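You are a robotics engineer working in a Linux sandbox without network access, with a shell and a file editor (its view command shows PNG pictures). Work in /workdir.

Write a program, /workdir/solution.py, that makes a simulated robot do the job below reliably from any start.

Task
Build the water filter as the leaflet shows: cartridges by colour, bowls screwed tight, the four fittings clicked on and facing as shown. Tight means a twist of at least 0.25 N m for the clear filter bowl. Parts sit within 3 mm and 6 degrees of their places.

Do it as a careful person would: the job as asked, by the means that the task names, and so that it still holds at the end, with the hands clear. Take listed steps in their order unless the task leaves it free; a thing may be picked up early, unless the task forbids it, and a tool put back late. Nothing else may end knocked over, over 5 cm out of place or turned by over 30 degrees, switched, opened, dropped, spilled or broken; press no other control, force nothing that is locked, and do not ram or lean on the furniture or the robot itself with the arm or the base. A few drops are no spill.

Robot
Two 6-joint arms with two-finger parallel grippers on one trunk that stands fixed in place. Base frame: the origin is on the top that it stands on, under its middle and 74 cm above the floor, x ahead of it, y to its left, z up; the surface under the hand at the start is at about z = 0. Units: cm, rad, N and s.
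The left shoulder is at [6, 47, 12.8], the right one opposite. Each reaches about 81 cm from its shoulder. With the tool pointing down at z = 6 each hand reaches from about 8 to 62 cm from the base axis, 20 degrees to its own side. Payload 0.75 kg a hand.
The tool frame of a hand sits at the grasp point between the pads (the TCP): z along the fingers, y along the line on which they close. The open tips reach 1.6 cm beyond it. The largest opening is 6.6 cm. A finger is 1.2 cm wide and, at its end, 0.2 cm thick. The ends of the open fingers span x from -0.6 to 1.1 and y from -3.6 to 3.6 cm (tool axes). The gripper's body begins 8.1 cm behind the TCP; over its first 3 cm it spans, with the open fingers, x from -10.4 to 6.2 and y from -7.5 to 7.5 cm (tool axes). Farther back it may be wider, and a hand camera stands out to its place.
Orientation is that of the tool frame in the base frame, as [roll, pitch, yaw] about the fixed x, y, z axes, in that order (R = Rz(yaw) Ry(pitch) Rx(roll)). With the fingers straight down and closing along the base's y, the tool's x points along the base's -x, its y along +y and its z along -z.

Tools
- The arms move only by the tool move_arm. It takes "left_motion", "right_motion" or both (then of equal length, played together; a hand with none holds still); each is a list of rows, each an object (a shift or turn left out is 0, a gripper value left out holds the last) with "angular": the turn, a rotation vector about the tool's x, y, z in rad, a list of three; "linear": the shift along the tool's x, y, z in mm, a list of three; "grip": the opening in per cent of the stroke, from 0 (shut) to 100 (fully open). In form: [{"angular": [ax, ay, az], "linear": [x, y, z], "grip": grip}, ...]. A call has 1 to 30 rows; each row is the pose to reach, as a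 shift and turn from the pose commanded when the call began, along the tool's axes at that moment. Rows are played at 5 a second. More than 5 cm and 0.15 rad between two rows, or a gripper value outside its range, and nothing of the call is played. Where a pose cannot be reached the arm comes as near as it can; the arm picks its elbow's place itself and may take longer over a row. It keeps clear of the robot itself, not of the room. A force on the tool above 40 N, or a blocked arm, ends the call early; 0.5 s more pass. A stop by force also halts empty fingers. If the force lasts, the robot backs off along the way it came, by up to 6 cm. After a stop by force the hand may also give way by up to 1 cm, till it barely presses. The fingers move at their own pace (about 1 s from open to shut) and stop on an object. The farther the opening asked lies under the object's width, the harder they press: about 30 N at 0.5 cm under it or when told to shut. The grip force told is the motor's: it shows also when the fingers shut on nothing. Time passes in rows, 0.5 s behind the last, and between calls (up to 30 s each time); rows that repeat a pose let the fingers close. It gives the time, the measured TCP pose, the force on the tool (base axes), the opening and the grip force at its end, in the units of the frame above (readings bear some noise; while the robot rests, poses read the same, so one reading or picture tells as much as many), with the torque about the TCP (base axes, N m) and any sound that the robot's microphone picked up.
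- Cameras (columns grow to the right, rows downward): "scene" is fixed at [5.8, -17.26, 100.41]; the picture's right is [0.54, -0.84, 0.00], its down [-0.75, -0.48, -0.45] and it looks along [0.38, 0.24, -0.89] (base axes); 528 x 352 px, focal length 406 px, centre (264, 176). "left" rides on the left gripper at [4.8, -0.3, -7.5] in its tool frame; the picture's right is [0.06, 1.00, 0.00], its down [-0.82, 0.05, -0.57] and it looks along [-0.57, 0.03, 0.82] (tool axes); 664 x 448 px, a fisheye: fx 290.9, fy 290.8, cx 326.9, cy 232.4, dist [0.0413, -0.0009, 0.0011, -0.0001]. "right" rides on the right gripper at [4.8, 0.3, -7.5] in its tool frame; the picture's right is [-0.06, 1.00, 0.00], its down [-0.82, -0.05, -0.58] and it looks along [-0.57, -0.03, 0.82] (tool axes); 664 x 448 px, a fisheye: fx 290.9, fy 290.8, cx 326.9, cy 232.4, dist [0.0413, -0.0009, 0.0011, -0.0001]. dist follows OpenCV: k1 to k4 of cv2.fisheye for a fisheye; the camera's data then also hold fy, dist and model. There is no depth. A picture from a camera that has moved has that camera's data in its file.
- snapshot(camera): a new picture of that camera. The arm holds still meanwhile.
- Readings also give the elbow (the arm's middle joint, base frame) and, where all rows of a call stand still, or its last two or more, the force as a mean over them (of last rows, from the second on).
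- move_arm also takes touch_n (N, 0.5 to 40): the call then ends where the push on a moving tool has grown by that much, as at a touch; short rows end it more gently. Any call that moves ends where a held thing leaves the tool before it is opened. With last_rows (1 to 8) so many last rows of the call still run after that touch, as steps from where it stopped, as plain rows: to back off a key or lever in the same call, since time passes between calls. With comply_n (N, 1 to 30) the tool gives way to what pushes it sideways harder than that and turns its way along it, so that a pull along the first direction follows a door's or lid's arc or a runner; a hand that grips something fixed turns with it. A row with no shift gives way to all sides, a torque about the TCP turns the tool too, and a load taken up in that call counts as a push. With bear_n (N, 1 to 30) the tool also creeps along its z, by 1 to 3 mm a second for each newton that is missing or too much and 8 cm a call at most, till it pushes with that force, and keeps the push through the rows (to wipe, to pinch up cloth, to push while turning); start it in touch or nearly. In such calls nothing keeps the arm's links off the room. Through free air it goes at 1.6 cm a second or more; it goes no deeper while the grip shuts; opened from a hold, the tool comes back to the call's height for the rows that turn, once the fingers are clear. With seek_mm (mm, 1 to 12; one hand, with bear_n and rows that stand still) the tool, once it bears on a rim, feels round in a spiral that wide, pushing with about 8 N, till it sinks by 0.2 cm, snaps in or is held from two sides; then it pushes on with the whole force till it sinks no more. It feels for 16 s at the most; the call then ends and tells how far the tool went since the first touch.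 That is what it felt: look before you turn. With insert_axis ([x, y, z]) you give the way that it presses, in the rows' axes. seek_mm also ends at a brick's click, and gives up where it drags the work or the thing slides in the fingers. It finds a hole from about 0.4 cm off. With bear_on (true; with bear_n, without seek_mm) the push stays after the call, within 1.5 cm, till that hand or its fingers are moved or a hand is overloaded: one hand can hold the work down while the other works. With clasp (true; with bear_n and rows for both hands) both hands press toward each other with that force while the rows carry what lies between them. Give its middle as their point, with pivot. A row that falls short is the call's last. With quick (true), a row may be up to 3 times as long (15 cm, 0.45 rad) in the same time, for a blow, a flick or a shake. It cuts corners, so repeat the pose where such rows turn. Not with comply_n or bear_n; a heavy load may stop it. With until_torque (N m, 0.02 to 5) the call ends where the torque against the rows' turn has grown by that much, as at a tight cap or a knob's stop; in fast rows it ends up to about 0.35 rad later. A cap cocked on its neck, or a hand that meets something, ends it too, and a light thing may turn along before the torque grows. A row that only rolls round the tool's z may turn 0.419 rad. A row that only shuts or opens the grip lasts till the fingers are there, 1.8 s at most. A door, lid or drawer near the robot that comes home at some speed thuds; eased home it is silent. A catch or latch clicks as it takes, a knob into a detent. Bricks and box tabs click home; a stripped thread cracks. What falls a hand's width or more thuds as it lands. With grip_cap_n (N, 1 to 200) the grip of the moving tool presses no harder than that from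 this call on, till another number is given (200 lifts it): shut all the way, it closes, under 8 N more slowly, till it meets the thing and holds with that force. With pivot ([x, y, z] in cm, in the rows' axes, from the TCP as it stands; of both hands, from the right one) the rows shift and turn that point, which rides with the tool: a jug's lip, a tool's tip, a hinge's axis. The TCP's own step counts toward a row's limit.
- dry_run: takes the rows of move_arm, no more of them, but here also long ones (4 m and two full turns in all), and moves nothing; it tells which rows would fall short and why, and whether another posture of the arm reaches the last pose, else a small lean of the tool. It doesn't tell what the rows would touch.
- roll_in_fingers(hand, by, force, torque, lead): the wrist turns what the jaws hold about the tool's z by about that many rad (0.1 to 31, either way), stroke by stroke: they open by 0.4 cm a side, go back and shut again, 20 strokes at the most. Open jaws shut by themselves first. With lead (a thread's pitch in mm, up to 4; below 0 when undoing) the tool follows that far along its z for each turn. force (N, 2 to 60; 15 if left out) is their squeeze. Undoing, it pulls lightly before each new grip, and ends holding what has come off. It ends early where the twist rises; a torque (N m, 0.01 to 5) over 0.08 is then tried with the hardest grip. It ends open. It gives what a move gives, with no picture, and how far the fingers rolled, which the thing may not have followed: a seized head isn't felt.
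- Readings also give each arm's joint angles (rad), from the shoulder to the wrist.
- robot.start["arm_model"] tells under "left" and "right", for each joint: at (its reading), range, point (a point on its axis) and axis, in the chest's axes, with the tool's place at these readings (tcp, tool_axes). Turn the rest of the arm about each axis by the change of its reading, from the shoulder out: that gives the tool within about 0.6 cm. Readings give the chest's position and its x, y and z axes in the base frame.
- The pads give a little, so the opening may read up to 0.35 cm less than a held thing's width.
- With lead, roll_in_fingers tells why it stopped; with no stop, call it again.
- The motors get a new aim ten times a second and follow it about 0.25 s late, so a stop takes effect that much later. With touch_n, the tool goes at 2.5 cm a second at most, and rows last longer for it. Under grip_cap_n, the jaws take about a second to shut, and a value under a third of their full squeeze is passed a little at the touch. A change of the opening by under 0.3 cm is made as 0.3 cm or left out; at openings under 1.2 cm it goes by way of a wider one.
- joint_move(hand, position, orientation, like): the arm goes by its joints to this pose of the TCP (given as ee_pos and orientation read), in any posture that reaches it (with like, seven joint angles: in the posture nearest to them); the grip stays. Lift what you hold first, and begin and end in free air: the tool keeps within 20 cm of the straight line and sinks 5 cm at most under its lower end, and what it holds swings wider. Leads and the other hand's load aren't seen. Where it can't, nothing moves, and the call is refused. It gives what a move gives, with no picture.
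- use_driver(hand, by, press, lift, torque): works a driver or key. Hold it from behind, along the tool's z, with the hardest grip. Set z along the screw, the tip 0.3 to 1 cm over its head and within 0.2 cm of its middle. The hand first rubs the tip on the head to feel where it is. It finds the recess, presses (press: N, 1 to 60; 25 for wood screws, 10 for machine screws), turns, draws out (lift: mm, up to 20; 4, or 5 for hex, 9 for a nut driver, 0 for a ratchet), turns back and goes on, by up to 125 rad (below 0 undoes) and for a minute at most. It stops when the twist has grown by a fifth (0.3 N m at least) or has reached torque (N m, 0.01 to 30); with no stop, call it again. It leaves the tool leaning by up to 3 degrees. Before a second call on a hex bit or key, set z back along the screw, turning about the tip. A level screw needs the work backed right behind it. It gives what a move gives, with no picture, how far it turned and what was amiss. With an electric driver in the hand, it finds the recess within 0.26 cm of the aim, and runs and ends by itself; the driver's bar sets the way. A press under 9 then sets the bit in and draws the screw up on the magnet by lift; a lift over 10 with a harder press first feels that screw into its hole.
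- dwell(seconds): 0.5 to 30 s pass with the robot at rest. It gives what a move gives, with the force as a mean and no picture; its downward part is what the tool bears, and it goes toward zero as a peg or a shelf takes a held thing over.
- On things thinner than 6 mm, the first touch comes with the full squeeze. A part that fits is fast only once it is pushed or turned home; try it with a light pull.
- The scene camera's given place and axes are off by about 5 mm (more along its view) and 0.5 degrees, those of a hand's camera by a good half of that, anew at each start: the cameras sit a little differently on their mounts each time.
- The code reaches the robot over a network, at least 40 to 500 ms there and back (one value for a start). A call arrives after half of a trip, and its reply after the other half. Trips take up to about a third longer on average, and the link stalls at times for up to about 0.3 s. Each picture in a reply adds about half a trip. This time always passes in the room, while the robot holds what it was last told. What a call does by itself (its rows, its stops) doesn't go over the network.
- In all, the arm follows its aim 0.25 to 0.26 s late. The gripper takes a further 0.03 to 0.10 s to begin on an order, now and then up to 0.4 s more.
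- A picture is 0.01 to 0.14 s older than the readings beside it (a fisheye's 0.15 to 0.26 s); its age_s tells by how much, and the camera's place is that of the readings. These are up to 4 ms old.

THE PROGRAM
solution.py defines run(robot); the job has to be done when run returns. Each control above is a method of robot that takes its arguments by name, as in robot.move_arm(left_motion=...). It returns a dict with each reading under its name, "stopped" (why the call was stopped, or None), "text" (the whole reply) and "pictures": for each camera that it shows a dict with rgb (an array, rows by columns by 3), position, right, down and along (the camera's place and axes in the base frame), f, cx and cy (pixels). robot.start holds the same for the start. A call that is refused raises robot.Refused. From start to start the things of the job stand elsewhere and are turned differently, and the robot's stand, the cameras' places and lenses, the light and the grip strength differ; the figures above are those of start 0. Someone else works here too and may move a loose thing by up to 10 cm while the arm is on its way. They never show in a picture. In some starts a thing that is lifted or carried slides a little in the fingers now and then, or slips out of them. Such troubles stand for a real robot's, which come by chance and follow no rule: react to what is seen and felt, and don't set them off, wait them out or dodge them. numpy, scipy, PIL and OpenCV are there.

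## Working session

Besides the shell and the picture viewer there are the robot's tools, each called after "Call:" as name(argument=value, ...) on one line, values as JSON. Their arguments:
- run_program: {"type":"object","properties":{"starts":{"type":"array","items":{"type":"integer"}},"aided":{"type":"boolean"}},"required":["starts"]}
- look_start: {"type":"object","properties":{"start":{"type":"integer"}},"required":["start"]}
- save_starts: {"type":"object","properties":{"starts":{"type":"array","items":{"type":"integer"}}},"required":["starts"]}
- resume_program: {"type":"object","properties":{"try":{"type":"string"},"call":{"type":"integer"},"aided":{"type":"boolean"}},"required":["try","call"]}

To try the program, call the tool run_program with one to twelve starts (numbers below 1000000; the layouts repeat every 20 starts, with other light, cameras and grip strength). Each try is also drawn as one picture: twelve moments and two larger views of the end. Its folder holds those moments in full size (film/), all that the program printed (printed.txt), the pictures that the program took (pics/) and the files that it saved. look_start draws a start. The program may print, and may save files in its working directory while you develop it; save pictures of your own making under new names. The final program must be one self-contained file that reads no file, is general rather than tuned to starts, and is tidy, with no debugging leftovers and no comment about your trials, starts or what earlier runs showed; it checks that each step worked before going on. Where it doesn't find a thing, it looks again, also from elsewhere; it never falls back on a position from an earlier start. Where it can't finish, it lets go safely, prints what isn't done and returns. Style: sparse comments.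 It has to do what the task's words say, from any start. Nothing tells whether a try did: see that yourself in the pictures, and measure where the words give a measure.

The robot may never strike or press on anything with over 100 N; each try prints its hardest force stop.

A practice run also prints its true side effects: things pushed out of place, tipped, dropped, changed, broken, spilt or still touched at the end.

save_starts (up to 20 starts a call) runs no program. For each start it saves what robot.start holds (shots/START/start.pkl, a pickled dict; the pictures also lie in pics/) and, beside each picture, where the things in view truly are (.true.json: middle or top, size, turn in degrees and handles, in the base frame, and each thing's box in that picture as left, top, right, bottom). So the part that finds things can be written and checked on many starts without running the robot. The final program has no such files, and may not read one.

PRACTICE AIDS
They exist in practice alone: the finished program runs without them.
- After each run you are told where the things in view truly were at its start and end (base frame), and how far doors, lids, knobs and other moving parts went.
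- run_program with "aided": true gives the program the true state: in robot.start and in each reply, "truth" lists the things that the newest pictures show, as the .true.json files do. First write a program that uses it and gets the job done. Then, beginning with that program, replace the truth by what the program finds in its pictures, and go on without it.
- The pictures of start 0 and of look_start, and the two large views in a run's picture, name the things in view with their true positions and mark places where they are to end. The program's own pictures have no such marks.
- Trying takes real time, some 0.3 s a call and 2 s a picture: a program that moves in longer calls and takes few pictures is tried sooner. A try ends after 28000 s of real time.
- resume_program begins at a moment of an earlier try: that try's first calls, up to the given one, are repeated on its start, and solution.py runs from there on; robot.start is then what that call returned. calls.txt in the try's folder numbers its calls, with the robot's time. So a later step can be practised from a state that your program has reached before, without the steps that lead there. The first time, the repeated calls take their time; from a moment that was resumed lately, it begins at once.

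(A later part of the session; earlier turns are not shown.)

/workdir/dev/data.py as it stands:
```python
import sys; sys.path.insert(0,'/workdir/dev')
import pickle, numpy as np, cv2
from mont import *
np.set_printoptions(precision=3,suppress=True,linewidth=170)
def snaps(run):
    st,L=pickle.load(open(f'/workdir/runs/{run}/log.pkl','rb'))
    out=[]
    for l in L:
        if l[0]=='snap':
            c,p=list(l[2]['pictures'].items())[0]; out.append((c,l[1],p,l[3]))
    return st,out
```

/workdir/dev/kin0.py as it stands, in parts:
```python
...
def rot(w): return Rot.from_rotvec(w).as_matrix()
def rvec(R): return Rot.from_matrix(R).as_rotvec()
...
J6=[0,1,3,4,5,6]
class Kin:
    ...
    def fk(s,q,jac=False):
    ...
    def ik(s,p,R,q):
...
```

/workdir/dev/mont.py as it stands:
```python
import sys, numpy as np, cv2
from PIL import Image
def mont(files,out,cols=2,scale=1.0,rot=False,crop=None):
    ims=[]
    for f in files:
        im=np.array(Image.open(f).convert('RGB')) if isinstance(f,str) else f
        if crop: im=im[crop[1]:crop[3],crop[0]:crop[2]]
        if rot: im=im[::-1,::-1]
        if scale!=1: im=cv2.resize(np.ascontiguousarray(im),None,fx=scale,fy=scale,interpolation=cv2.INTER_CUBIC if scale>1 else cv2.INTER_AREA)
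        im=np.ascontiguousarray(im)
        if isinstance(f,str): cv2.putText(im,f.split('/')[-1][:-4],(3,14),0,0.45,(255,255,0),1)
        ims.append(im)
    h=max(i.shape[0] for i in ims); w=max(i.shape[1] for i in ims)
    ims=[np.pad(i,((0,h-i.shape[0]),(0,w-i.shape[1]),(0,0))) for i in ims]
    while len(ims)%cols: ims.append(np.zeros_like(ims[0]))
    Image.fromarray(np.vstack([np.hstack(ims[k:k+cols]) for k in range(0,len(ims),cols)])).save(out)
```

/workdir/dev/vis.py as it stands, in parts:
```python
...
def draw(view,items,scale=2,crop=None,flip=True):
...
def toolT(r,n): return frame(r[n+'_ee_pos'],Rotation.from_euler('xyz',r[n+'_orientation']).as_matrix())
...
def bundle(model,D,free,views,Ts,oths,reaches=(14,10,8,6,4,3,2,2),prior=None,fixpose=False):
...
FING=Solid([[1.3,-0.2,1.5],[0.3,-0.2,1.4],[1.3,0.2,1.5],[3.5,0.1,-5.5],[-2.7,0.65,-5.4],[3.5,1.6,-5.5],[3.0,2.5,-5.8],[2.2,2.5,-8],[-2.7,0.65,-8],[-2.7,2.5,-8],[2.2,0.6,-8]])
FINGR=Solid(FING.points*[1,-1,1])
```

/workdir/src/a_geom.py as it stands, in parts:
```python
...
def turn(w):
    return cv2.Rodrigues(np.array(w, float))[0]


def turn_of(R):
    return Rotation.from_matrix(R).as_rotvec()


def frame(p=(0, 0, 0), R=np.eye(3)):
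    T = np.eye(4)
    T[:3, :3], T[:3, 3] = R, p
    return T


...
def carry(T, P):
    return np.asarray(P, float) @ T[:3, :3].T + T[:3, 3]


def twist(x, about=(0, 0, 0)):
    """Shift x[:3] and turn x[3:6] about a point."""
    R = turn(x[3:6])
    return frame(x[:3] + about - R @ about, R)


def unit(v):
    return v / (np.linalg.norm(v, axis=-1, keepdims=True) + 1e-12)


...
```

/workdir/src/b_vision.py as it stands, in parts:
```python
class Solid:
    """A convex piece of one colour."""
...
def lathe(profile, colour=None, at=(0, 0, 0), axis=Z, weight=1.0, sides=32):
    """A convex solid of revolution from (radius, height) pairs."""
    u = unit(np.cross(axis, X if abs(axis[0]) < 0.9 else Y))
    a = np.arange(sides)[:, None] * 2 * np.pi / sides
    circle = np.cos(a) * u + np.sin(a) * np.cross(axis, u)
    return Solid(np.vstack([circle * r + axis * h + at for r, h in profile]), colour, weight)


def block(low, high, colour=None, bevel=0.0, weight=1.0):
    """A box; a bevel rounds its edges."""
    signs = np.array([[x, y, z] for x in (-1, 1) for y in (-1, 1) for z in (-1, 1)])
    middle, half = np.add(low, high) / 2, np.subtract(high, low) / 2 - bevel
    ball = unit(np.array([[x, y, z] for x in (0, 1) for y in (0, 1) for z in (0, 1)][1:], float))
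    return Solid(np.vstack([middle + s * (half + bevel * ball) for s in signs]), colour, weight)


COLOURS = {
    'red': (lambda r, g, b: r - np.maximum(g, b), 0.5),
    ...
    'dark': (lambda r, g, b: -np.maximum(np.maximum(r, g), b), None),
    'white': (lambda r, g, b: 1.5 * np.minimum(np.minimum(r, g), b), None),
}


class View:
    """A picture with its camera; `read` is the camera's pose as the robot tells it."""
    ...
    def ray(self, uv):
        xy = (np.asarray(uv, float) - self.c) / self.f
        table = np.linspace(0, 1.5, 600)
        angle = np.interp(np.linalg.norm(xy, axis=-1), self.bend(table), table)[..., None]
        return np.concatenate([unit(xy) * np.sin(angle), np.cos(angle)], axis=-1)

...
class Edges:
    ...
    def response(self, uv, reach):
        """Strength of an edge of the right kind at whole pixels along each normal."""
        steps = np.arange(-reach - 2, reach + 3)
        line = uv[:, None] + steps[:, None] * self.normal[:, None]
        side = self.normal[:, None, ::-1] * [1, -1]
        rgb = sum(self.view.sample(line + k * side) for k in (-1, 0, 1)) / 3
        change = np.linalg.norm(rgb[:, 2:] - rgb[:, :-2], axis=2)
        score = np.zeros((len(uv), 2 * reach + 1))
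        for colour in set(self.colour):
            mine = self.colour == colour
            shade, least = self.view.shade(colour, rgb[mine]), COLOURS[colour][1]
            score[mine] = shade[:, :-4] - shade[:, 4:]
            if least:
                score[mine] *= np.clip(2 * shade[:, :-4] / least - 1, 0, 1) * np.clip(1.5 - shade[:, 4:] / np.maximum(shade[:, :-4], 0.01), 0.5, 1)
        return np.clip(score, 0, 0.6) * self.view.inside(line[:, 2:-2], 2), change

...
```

```bash
cd /workdir; python3 - <<'E'
import re
s=open('src/b_vision.py').read()
s=s.replace('''COLOURS = {''','''def tube(path, radius, colour, normal, weight=1.0):
    """A round bar along a flat path, as a list of pieces."""
    path = np.array(path, float)
    across = np.cross(unit(np.gradient(path, axis=0)), normal)
    a = np.arange(16)[:, None] * np.pi / 8
    hoops = [p + radius * (np.cos(a) * u + np.sin(a) * normal) for p, u in zip(path, across)]
    return [Solid(np.vstack(pair), colour, weight) for pair in zip(hoops, hoops[1:])]


COLOURS = {''')
s=s.replace('''    'white': (lambda r, g, b: 1.5 * np.minimum(np.minimum(r, g), b), None),
''','''    'white': (lambda r, g, b: 1.5 * np.minimum(np.minimum(r, g), b), None),
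    'glass': (lambda r, g, b: 2 * (b - r), None),
    'grey': (lambda r, g, b: 5 * (r + b - 2 * g), None),
    'chrome': (lambda r, g, b: 1.5 * g, None),
''')
s=s.replace('''            if least:
                score[mine] *=''','''            if colour == 'chrome':
                score[mine] = np.abs(score[mine])
            if least:
                score[mine] *=''')
open('src/b_vision.py','w').write(s)
E
cat > /tmp/t.py <<'E'
import sys; sys.path.insert(0,'/workdir/dev')
from vis import *
import kin0
st,S=snaps('004_start0')
B=frame([40.4,-2.5,1.0],turn([0,0,np.radians(1.0)]))
res=pickle.load(open('/tmp/res2.pkl','rb'))
cams={}
for arm in ['left','right']:
    k=kin0.Kin(st,arm); A=[];b=[];AA={}
    for i in range(47):
        c,tag,p,r=S[i]
        if c!=arm: continue
        v=View(p); q=np.array(r[c+'_joint angles'])[kin0.J6]
        tp,R,J=k.fk(q,True)
        M=np.zeros((6,6)); M[:3,:3]=R; M[3:,3:]=R
        cols=[J,M,np.eye(6)[:,:3],J*J[2]/50,np.eye(6)[:,3:]]; sg=[.03]*6+[.3]*3+[.01]*3+[.1]*3+[.02]*6+[.01]*3
        AA[i]=(np.hstack(cols),tp,v)
        if i not in res or i in (36,38): continue
        cam=B@inv(res[i][0]); ptrue=carry(cam@inv(v.read),tp); w=turn_of(cam[:3,:3]@v.read[:3,:3].T)
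        W=np.array([1,1,1,20,20,20])[:,None]/0.05
        A.append(np.hstack(cols)*W); b.append(np.r_[ptrue-tp,w]*W[:,0])
    A=np.vstack(A);b=np.concatenate(b); x=np.linalg.solve(A.T@A+np.diag(1/np.square(sg)),A.T@b)
    for i,(a,tp,v) in AA.items():
        c,tag,p,r=S[i]; M=inv(toolT(r,c))@v.read; o=r[c+'_opening']
        cams[i]=(inv(twist(a@x,tp)@v.read)@B,[([FING],inv(M)@frame(Y*o/2)),([FINGR],inv(M)@frame(-Y*o/2))])
pickle.dump(cams,open('/tmp/cams.pkl','wb'))
def tri(obs):
    A=[];b=[]
    for i,x,y in obs:
        v=View(S[i][2]); C=inv(cams[i][0]); d=C[:3,:3]@v.ray([663-x,447-y]); P=np.eye(3)-np.outer(d,d); A.append(P); b.append(P@C[:3,3])
    A=np.vstack(A);b=np.concatenate(b); x=np.linalg.lstsq(A,b,rcond=None)[0]; return x,np.abs(A@x-b).max().round(3)
def u(i,px,py): # from the montage of crops
    cx,cy,h={43:(330,295,90),42:(362,255,80),7:(365,335,65)}[i]; return (i,cx-h+(px%450+.5)*2*h/450-.5,cy-h+(py%450+.5)*2*h/450-.5)
print('spigot1',tri([(2,100+508/2,150+256/2),(12,100+(1361-920)/2,150+(689-596)/2),(4,100+(1238-920)/2,150+20/2)]))
print('spout collar top',tri([u(43,566,1228),u(42,1099,1243)]))
print('spout end',tri([u(43,795,1075),u(42,1151,1184)]))
def onplane(i,x,y,n,c):
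    v=View(S[i][2]); C=inv(cams[i][0]); d=C[:3,:3]@v.ray([663-x,447-y]); return C[:3,3]+d*(c-n@C[:3,3])/(n@d)
y0=tri([u(43,566,1228),u(42,1099,1243)])[0][1]
for p in [(566,1300),(563,1200),(558,1050),(565,1000),(600,965),(650,948),(740,958),(785,980),(802,1020),(795,1075),(538,1100),(580,1100),(528,1228),(604,1228)]: print(p,onplane(*u(43,*p),Y,y0))
for n,p in [('rim out L',(1410,1530)),('rim in L',(1441,1520)),('rim in R',(1718,1530)),('rim far',(1580,1446)),('rim near',(1580,1604))]:
    for z in (3.8,4.0,4.2): print(n,z,onplane(*u(7,*p),Z,z))
E
python3 /tmp/t.py
```

```text
spigot1 (array([2.465, 8.553, 4.056]), np.float64(0.125))
spout collar top (array([ -9.207, -21.457,   2.008]), np.float64(0.026))
spout end (array([-14.876, -21.624,   7.161]), np.float64(0.01))
(566, 1300) [ -8.746 -21.457  -1.142]
(563, 1200) [ -9.267 -21.457   3.118]
(558, 1050) [ -9.757 -21.457   7.736]
(565, 1000) [-10.064 -21.457   8.999]
(600, 965) [-10.889 -21.457   9.837]
(650, 948) [-11.93  -21.457  10.235]
(740, 958) [-13.694 -21.457  10.05 ]
(785, 980) [-14.582 -21.457   9.58 ]
(802, 1020) [-14.953 -21.457   8.665]
(795, 1075) [-14.863 -21.457   7.295]
(538, 1100) [ -9.097 -21.457   6.319]
(580, 1100) [-10.103 -21.457   6.397]
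(528, 1228) [ -8.128 -21.457   1.903]
(604, 1228) [-10.233 -21.457   2.194]
rim out L 3.8 [ 4.16  -6.904  3.8  ]
rim out L 4.0 [ 4.005 -6.692  4.   ]
rim out L 4.2 [ 3.849 -6.48   4.2  ]
rim in L 3.8 [ 3.957 -7.329  3.8  ]
rim in L 4.0 [ 3.806 -7.106  4.   ]
rim in L 4.2 [ 3.655 -6.884  4.2  ]
rim in R 3.8 [ 0.705 -9.17   3.8  ]
rim in R 4.0 [ 0.633 -8.903  4.   ]
rim in R 4.2 [ 0.561 -8.636  4.2  ]
rim far 3.8 [  3.292 -10.067   3.8  ]
rim far 4.0 [ 3.158 -9.779  4.   ]
rim far 4.2 [ 3.023 -9.49   4.2  ]
rim near 3.8 [ 1.599 -6.851  3.8  ]
rim near 4.0 [ 1.505 -6.64   4.   ]
rim near 4.2 [ 1.411 -6.429  4.2  ]
```

```bash
cd /workdir; cat > /tmp/t.py <<'E'
import sys; sys.path.insert(0,'/workdir/dev')
from vis import *
st,S=snaps('004_start0')
cams=pickle.load(open('/tmp/cams.pkl','rb'))
def mv(P,T):
    out=[]
    for p in P:
        out.append(Solid(carry(T,p.points),p.colour,p.weight))
    return out
h=2.35
BASE=[block([-6.4,-13.8,0],[6.4,13.8,h],'white',0.35,0.5)]
for k,c in zip((1,0,-1),('yellow','dark','green')): BASE.append(block([-1.76-.847,k*8.6-1.293,h-0.01],[-1.76+.847,k*8.6+1.293,h+0.01],c))
for y in (11.6,4.3,-4.3,-11.6): BASE.append(lathe([(.487,0),(.487,1.08),(.365,1.29)],'yellow',(-4.41,y,h)))
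def socket(d):
    P=[]
    for k in (1,0,-1):
        P.append(lathe([(d['ri'],-0.005),(d['ri'],0.005)],'dark',(d['sx'],k*8.6,d['ch'])))
    return BASE+P
def plug(d):
    P=[]
    for k in range(3):
        at=np.array([d['x'],d['y']+7.5*k,0])
        P+=[lathe([(d['fr'],d['f0']),(d['fr'],d['f1']-d['fc']),(d['fr']-d['fc'],d['f1'])],'blue',at),lathe([(d['kr'],d['f1']),(d['kr'],d['top']-d['kc']),(d['kr']-d['kc'],d['top'])],'blue',at)]
    return BASE+P
def cart(d):
    P=[]
    for k,c in enumerate(('green','yellow','dark')):
        at=np.array([d['x'],d['y']+7.5*k,0])
        P+=[lathe([(d['r'],0),(d['r'],d['c0'])],'white',at,weight=0.3),lathe([(d['rb'],d['c0']),(d['rb'],d['c1'])],c,at),lathe([(d['r'],d['c1']),(d['r'],d['top'])],'white',at),lathe([(d['rh'],d['top']),(d['rh'],d['top']+0.01)],'dark',at)]
    return BASE+P
def ring(d):
    a=np.linspace(0,2*np.pi,25); P=[]
    for k in range(3): P+=tube(np.c_[d['x']+d['R']*np.cos(a),d['y']+7.5*k+d['R']*np.sin(a),0*a+d['z']],d['r'],'red',Z)
    return BASE+P
def bowl(d):
    P=[]
    for at in ([d['x'],d['y'],0],[d['x'],d['y']-10,0],[d['x']-9,d['y']-13.5,0]):
        P+=[lathe([(d['r'],0),(d['r'],d['c'])],'blue',at),lathe([(d['rb'],d['c']),(d['rb'],d['top']-d['k']),(d['rb']-d['k'],d['top'])],'glass',at)]
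    return BASE+P
def elbow(d):
    at=np.array([d['x'],d['y'],0])
    return BASE+[lathe([(d['r'],0),(d['r'],d['sh']),(d['rt'],d['top'])],'grey',at),lathe([(d['ra'],0),(d['ra'],d['la'])],'grey',at+Z*d['za'],Y),lathe([(d['rc'],d['la']),(d['rc'],d['lc'])],'blue',at+Z*d['za'],Y)]
def gauge(d):
    at=np.array([d['x'],d['y'],0])
    return BASE+[lathe([(d['r'],0),(d['r'],d['sh'])],'dark',at),lathe([(d['R']-d['c'],d['b']),(d['R'],d['b']-d['c']),(d['R'],d['f']+d['c']),(d['R']-d['c'],d['f'])],'dark',at+Z*d['z'],X),lathe([(d['rd'],d['f']),(d['rd'],d['f']-0.05)],'white',at+Z*d['z'],X)]
def lever(d):
    at=np.array([d['x'],d['y'],0])
    return BASE+[lathe([(d['r'],0),(d['r'],d['sh'])],'red',at),block(at+[d['f'],-d['w'],d['z0']],at+[d['b'],d['w'],d['top']],'red',d['bev'])]
def spout(d):
    a=np.linspace(0,np.pi/2,5); R=d['R']; top=d['top']; L=d['L']
    path=[(0,0,d['sh']),(0,0,4),(0,0,6),(0,0,top-R-0.1)]+[(-R+R*np.cos(t),0,top-R+R*np.sin(t)) for t in a]+[(-L+R-R*np.sin(t),0,top-R+R*np.cos(t)) for t in a]+[(-L,0,d['end'])]
    P=[lathe([(d['r'],0),(d['r'],d['sh'])],'chrome')]+tube(path,d['rt'],'chrome',Y)
    return BASE+mv(P,frame([d['x'],d['y'],0],turn([d['ax'],d['ay'],d['az']])))
jobs=dict(
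socket=(socket,dict(ri=1.95,sx=2.4,ch=4.0),[1,2,3,4,5,6,7,8,11,12,30,31,32,34,35],(365,335)),
plug=(plug,dict(x=-4.55,y=18.5,fr=1.5,f0=1.1,f1=1.5,fc=0.08,kr=0.8,top=2.5,kc=0.1),[13,14,15,16,17,18,2,3,4,12],0),
cart=(cart,dict(x=3.45,y=18.5,r=1.85,rb=1.8,c0=0.6,c1=7.2,top=7.8,rh=0.6),[19,18,13,14,15,21,0,3,10],0),
ring=(ring,dict(x=-13.05,y=18.45,R=2.63,r=0.22,z=1.0),[15,16,17,20,21,14,3,4],0),
bowl=(bowl,dict(x=3.05,y=-20,r=2.9,c=1.8,rb=2.7,top=9.6,k=0.4),[45,46,41,42,43,39,30,32,7],0),
elbow=(elbow,dict(x=-13,y=7.9,r=1.0,sh=2.9,rt=0.7,top=3.2,ra=0.75,la=2.3,za=2.4,rc=0.62,lc=2.6),[20,21,22,15,16,17,36,37],0),
gauge=(gauge,dict(x=-13,y=-1,r=0.95,sh=2.1,R=1.7,c=0.12,b=0.7,f=-0.7,z=3.7,rd=1.5),[36,23,37,38,20,21,22,39],0),
lever=(lever,dict(x=-11.7,y=-9.5,r=1.0,sh=2.1,f=-3.4,b=1.0,w=0.5,z0=2.1,top=3.0,bev=0.2),[40,39,38,37,36,23,41,42,44],0),
spout=(spout,dict(x=-9.2,y=-21.5,ax=0,ay=-0.06,az=0,r=1.0,sh=2.0,R=1.8,top=10.2,L=5.2,end=7.5,rt=0.5),[43,42,41,40,44,23,38,36],0))
ims=[];out={}
for n in sys.argv[1:]:
    f,D0,idx,_=jobs[n]; V=[View(S[i][2]) for i in idx]
    print(n,end=' ')
    D,Ts,E=bundle(f,D0,list(D0),V,[cams[i][0] for i in idx],[cams[i][1] for i in idx],(10,8,6,4,3,2,2) if n!='spout' else (6,5,4,4,3,3,2,2),fixpose=n in('spout',))
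    for k in (0,1):
        e=E[k]; m=e.index>=len(BASE); u=np.array([663,447])-e.uv[m]; c=u[np.argsort(np.abs(u[:,0]-332))[:max(10,m.sum()//(3 if n in('plug','cart','ring','bowl','socket') else 1))]]
        c=(c.min(0)+c.max(0))/2; x0=int(np.clip(c[0]-85,0,494)); y0=int(np.clip(c[1]-85,0,278))
        ims.append(draw(V[k],[e],2.5,(x0,y0,x0+170,y0+170)))
mont(ims,'v/a.png',4)
E
time python3 /tmp/t.py socket plug cart ring bowl elbow gauge lever spout
```

```text
socket med 0.124 ri=1.937(0.002) sx=2.382(0.005) ch=3.767(0.007)
plug med 0.106 x=-4.509(0.011) y=18.519(0.013) fr=1.488(0.006) f0=0.893(0.018) f1=1.258(0.048) fc=0.068(0.051) kr=0.793(0.010) top=2.257(0.031) kc=0.103(0.039)
cart med 0.121 x=3.488(0.014) y=18.519(0.010) r=1.841(0.005) rb=1.798(0.003) c0=0.402(0.019) c1=6.977(0.015) top=7.546(0.015) rh=0.589(0.010)
ring med 0.159 x=-13.010(0.013) y=18.528(0.014) R=2.640(0.002) r=0.242(0.001) z=0.723(0.019)
bowl med 0.141 x=2.992(0.016) y=-20.027(0.013) r=2.896(0.012) c=-0.280(0.028) rb=2.703(0.005) top=9.346(0.036) k=0.510(0.043)
elbow med 0.186 x=-13.066(0.018) y=7.965(0.028) r=1.004(0.009) sh=2.679(0.035) rt=0.632(0.083) top=3.008(0.062) ra=0.773(0.011) la=2.814(0.018) za=2.305(0.027) rc=0.681(0.017) lc=3.039(0.040)
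gauge med 0.165 x=-13.094(0.014) y=-0.943(0.020) r=0.973(0.006) sh=2.138(0.095) R=1.666(0.008) c=0.156(0.023) b=0.832(0.016) f=-0.765(0.010) z=3.606(0.015) rd=1.474(0.007)
lever med 0.179 x=-11.805(0.016) y=-9.450(0.019) r=0.975(0.006) sh=2.032(0.029) f=-3.354(0.016) b=0.910(0.020) w=0.489(0.008) z0=1.925(0.027) top=2.889(0.024) bev=0.305(0.027)
spout med 0.558 x=-9.073(0.017) y=-21.256(0.022) ax=0.050(0.003) ay=-0.077(0.003) az=-0.018(0.003) r=0.994(0.013) sh=2.082(0.049) R=2.070(0.028) top=10.272(0.012) L=5.415(0.022) end=7.750(0.034) rt=0.452(0.004)
real	0m12.383s
user	0m19.055s
sys	0m0.101s
```

View /workdir/v/a.png

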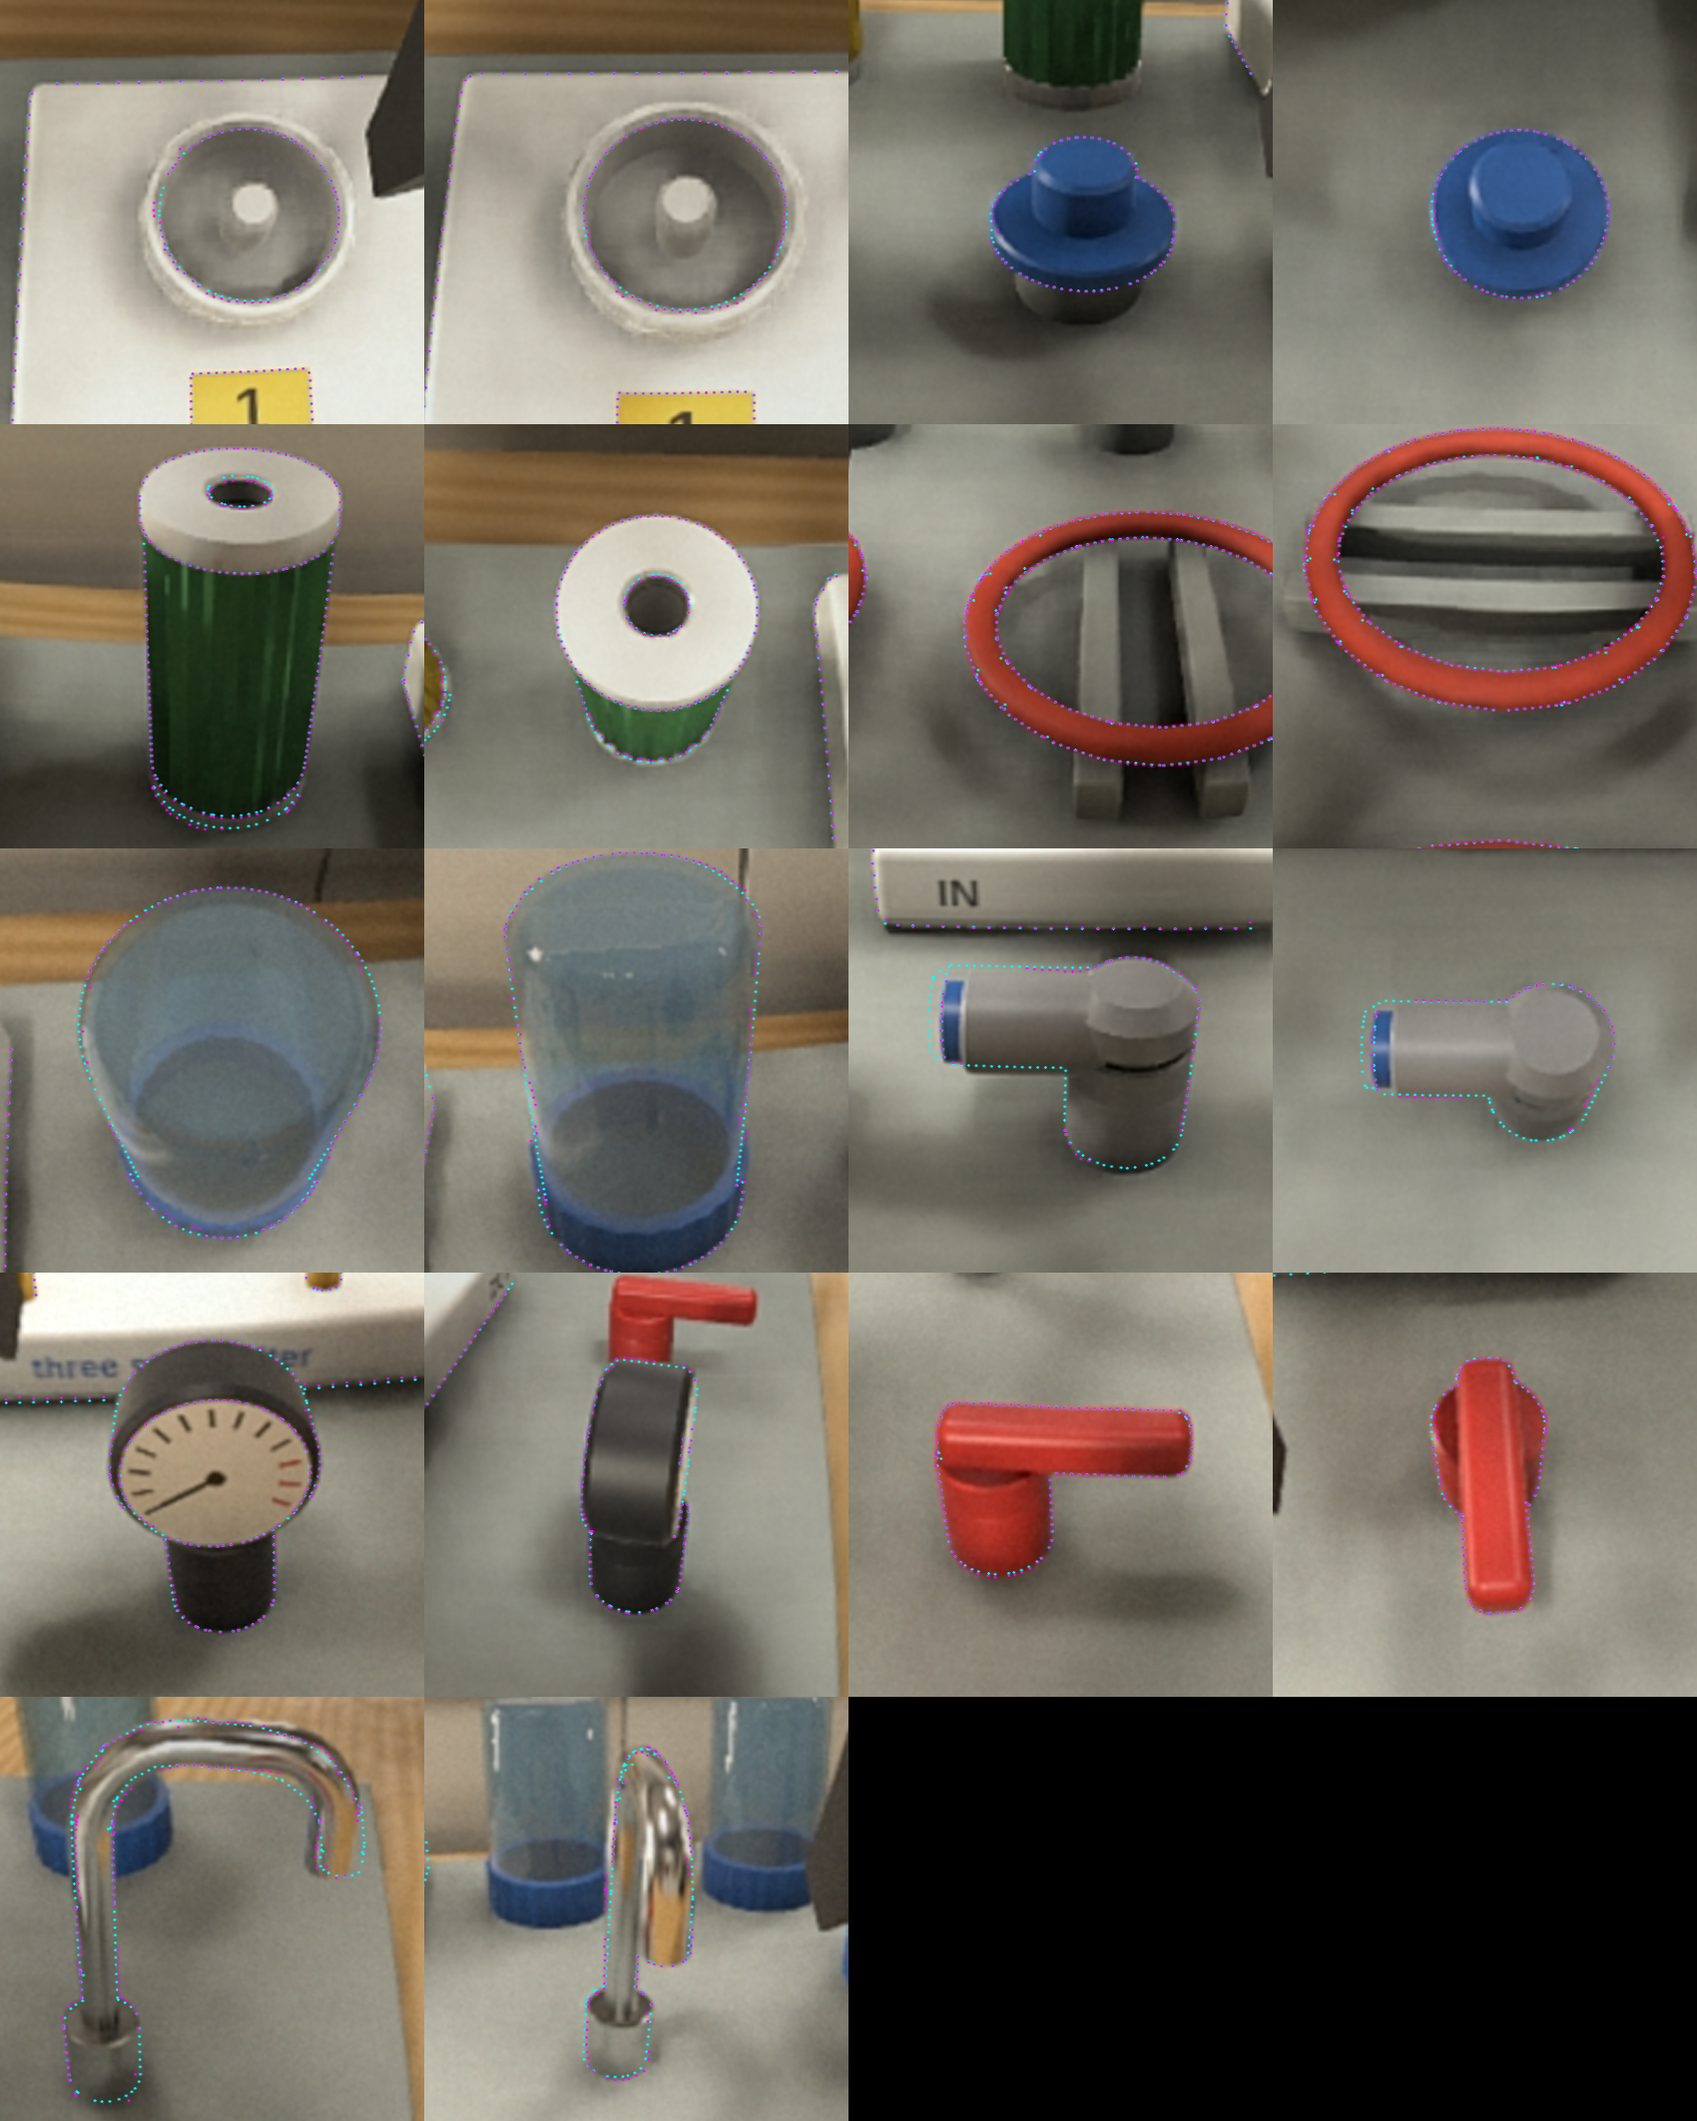

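```bash
cd /workdir; python3 - <<'E'
s=open('/tmp/t.py').read()
s=s.replace("h=2.35","h=2.6").replace("[-6.4,-13.8,0]","[-6.4,-13.8,0.25]")
s=s.replace("[cams[i][0] for i in idx]","[cams[i][0]@frame(-0.25*Z) for i in idx]").replace(",fixpose=n in('spout',)","")
s=s.replace("return BASE+mv(P,","return bowl(dict(x=3,y=-20,r=2.9,c=1.8,rb=2.7,top=9.6,k=0.5))+mv(P,")
s=s.replace("m=e.index>=len(BASE)","m=e.index>=len(BASE)+(6 if n=='spout' else 0)")
s=s.replace("[lathe([(d['r'],0),(d['r'],d['c'])],'blue',at),lathe([(d['rb'],d['c']),(d['rb'],d['top']-d['k']),(d['rb']-d['k'],d['top'])],'glass',at)]","[lathe([(d['r'],0),(d['r'],d['c'])],'blue',at),lathe([(d['rb'],d['c']),(d['rb'],d['top']-d['k']),(d['rb']-d['k'],d['top'])],'glass',at)]")
s=s.replace("bundle(f,D0,list(D0)","bundle(f,D0,[k for k in D0 if (n,k) not in [('bowl','c'),('elbow','la')]]")
s=s.replace("(10,8,6,4,3,2,2) if n!='spout' else (6,5,4,4,3,3,2,2)","(5,4,3,3,2,2) if n!='spout' else (8,6,5,4,4,3,3,2,2)")
s=s.replace("x=-13,y=7.9,r=1.0,sh=2.9,rt=0.7,top=3.2,ra=0.75,la=2.3,za=2.4,rc=0.62,lc=2.6","x=-13.03,y=8,r=1.0,sh=2.9,rt=0.65,top=3.2,ra=0.78,la=2.3,za=2.4,rc=0.65,lc=2.6")
s=s.replace("x=-9.2,y=-21.5,ax=0,ay=-0.06,az=0,r=1.0,sh=2.0,R=1.8,top=10.2,L=5.2,end=7.5,rt=0.5","x=-9.1,y=-21.4,ax=0.02,ay=-0.06,az=0,r=1.0,sh=2.2,R=2.0,top=10.5,L=5.2,end=8,rt=0.5")
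open('/tmp/t2.py','w').write(s)
E
python3 /tmp/t2.py socket plug cart ring gauge lever >/tmp/o; cat /tmp/o;  python3 /tmp/t2.py bowl elbow spout
```

```text
socket med 0.123 ri=1.938(0.002) sx=2.381(0.005) ch=4.017(0.007)
plug med 0.106 x=-4.509(0.011) y=18.518(0.013) fr=1.487(0.006) f0=1.142(0.018) f1=1.506(0.048) fc=0.063(0.052) kr=0.793(0.010) top=2.510(0.031) kc=0.106(0.037)
cart med 0.122 x=3.493(0.014) y=18.519(0.010) r=1.839(0.005) rb=1.798(0.003) c0=0.643(0.020) c1=7.218(0.015) top=7.787(0.016) rh=0.602(0.010)
ring med 0.16 x=-13.012(0.013) y=18.528(0.014) R=2.640(0.002) r=0.242(0.001) z=0.976(0.019)
gauge med 0.127 x=-13.039(0.013) y=-1.007(0.018) r=0.978(0.006) sh=2.123(0.095) R=1.688(0.008) c=0.129(0.024) b=0.812(0.015) f=-0.786(0.011) z=3.669(0.016) rd=1.493(0.008)
lever med 0.146 x=-11.738(0.015) y=-9.509(0.018) r=0.973(0.006) sh=2.139(0.027) f=-3.394(0.015) b=0.903(0.019) w=0.489(0.008) z0=2.010(0.023) top=2.984(0.020) bev=0.292(0.027)
bowl med 0.135 x=2.990(0.015) y=-20.025(0.012) r=2.908(0.008) rb=2.703(0.005) top=9.603(0.031) k=0.509(0.041)
elbow med 0.156 x=-13.040(0.016) y=8.013(0.025) r=0.990(0.009) sh=2.912(0.032) rt=0.683(0.071) top=3.220(0.054) ra=0.818(0.010) za=2.407(0.022) rc=0.638(0.008) lc=2.908(0.015)
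spout med 0.237 x=-8.958(0.016) y=-21.531(0.021) ax=0.023(0.002) ay=-0.099(0.003) az=0.005(0.003) r=0.981(0.010) sh=2.219(0.036) R=2.229(0.027) top=10.593(0.024) L=5.176(0.018) end=7.921(0.034) rt=0.464(0.004)
```

View /workdir/v/a.png

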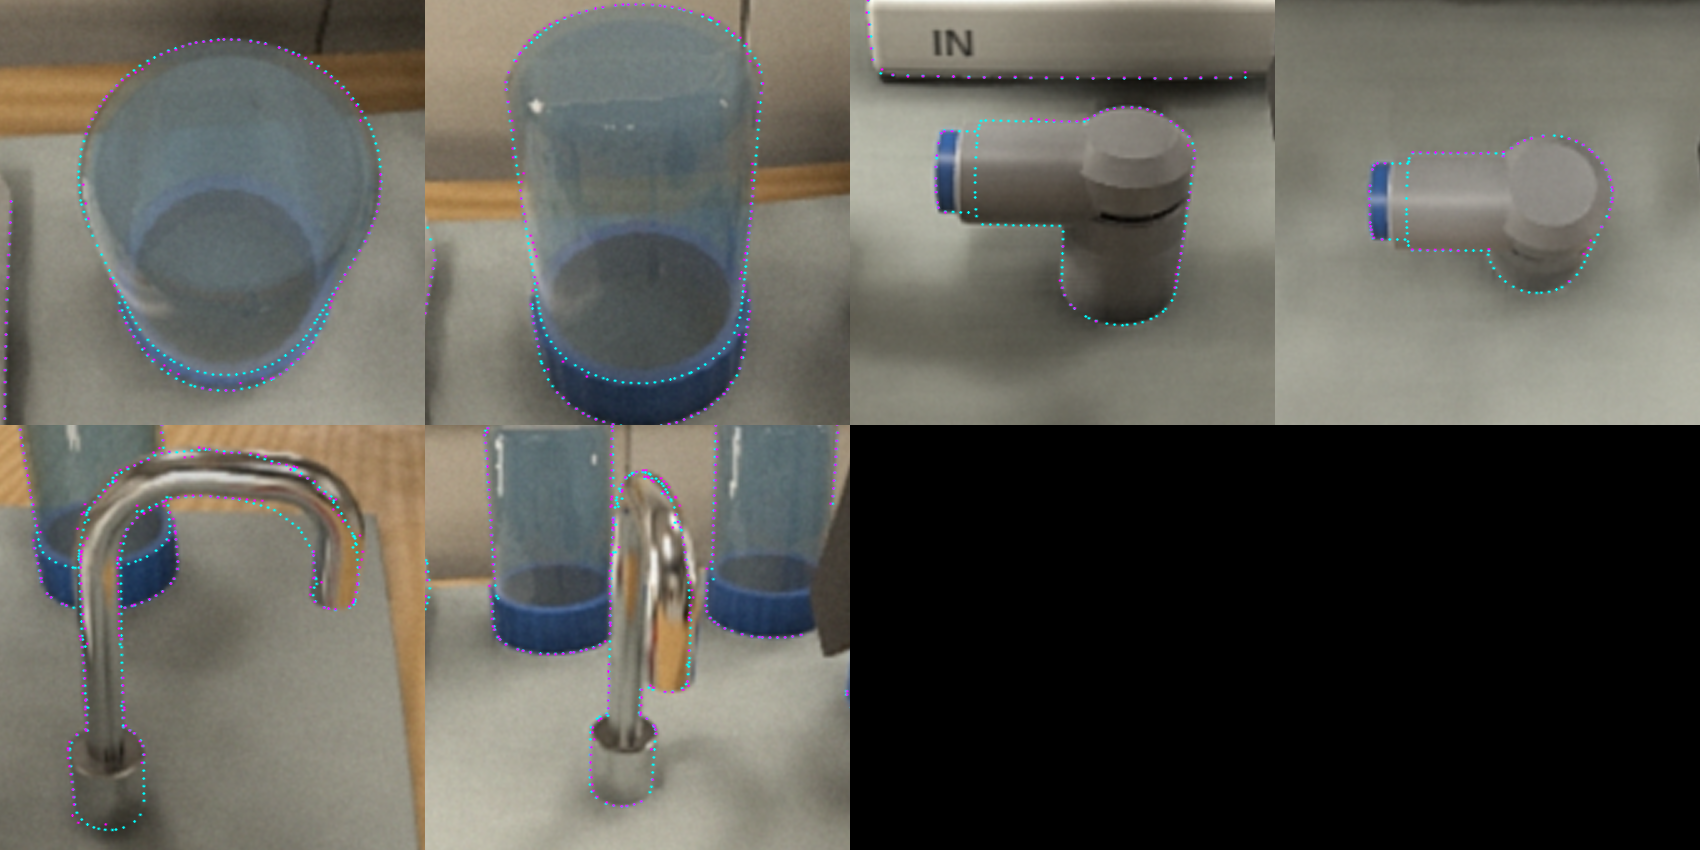

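```bash
cd /workdir
cat > /tmp/t.py <<'E'
import sys; sys.path.insert(0,'/workdir/dev')
from kin0 import *
st,L=pickle.load(open('runs/004_start0/log.pkl','rb'))
np.set_printoptions(precision=4,suppress=True,linewidth=180)
def grav(k,q):
    R=np.eye(3); t=np.zeros(3); P=[];A=[]
    for a,p,d in zip(k.ax,k.pt,q-k.at):
        P.append(R@p+t); A.append(R@a); Q=rot(a*d); t=R@(p-Q@p)+t; R=R@Q
    P=np.array(P);A=np.array(A); tcp=R@k.p0+t
    ms=[(2,0.8,0.25*P[1]+0.75*P[2]),(3,0.75,0.45*P[2]+0.55*P[4]),(5,0.8,0.55*P[4]+0.45*tcp)]
    g=np.zeros(6)
    for n,m,c in ms:
        for j in range(n): g[j]+=np.cross(A[j],c-P[j])[2]*-9.81*m/100
    return g
for arm in ['left','right']:
    k=Kin(st,arm); rows=[]; prev=None
    for l in L:
        if l[0]=='snap' or l[1]!=arm: continue
        r=l[2]; q=np.array(r[arm+'_joint angles'])[J6]
        p=np.array(r[arm+'_ee_pos']);R=Rot.from_euler('xyz',r[arm+'_orientation']).as_matrix()
        q,_=k.ik(p,R,q); qc,e=k.ik(l[3],l[4],q)
        if prev is not None and q[2]>0.6:
            R1=rot(0.1*rvec(prev[2]@l[4].T))@l[4]; q1,_=k.ik(l[3]+0.1*(prev[1]-l[3]),R1,qc)
            rows.append(np.r_[q-qc,q-prev[0],qc-q1,grav(k,q),l[6]])
        prev=(q,l[3],l[4])
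    rows=np.array(rows)
    for j in range(6):
        lag,dq,dc,g=rows[:,j],rows[:,6+j],rows[:,12+j],rows[:,18+j]
        m=(np.abs(dq)>0.008)&(np.sign(dq)==np.sign(dc))&(np.abs(dc)>0.001); s=np.sign(dq)
        A=np.c_[-s,-s*np.abs(g),g,np.ones(len(g))][m]; c=np.linalg.solve(A.T@A+1e-3*np.eye(4),A.T@lag[m])
        big=np.abs(dq[m])>0.06; res=(lag[m]-A@c)
        print(arm,j,m.sum(),'half,half*g,sag,off',c*1000,'res',res.std()*1000,'g',g.min().round(1),g.max().round(1),'big',(res*s[m])[big].mean()*1000,res[big].std()*1000,res[~big].std()*1000)
E
python3 /tmp/t.py
```

```text
left 0 55 half,half*g,sag,off [1.9361 0.     0.     1.7403] res 2.97019560341376 g 0.0 0.0 big 0.08322869479666242 3.255208467989275 2.7031744445142305
left 1 61 half,half*g,sag,off [  5.1423   1.9732   3.2196 -12.0415] res 4.132633689866445 g 2.9 9.0 big -0.3519658195032006 3.686596034768503 4.4706477608445025
left 2 100 half,half*g,sag,off [ 6.5337  0.2505  0.6955 -2.7374] res 8.09103998027861 g 2.8 4.0 big -0.8087408996080353 8.646430158826009 7.176392072043574
left 3 56 half,half*g,sag,off [ 2.2731  0.5948 11.4259 -7.16  ] res 5.9466536534520325 g -0.4 0.4 big -0.07176043968979154 7.249548718916615 4.635825420075497
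left 4 94 half,half*g,sag,off [5.6328 0.6481 4.8941 1.6821] res 5.093605104184441 g -0.1 0.5 big -1.1657849369919984 5.404862630422247 4.589771439588692
left 5 77 half,half*g,sag,off [3.8673 0.     0.     3.8366] res 6.403371553239722 g 0.0 0.0 big -0.06258077538650987 6.975195883762463 5.714962504669879
right 0 18 half,half*g,sag,off [2.6106 0.     0.     1.061 ] res 2.7858535281659824 g 0.0 0.0 big 0.05773192508990105 2.9479891031969725 0.28689183825575393
right 1 26 half,half*g,sag,off [  4.9099   2.1283   3.0251 -15.5064] res 4.134503789206692 g 2.8 8.5 big -1.2712097707292882 4.4706992314853355 3.6982613632569734
right 2 44 half,half*g,sag,off [-6.9301  4.7802 -0.194   3.0518] res 7.31228328960321 g 2.9 4.0 big -0.5530934728851479 7.266485421495221 7.292573076473677
right 3 24 half,half*g,sag,off [  5.81   -10.5788 -11.8588   2.2952] res 5.495904981215592 g -0.2 0.4 big -0.9186802767136975 5.6671553604784535 5.134103782551935
right 4 45 half,half*g,sag,off [ 6.3815  3.1838 -0.867  -1.4283] res 4.481783230985712 g -0.3 0.5 big 0.13922389834051474 4.421120571135362 4.35908659733465
right 5 35 half,half*g,sag,off [ 3.5537  0.      0.     -0.0472] res 5.098553236093686 g 0.0 0.0 big -0.009420546643446366 5.1034894493385154 4.28941669853574
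```

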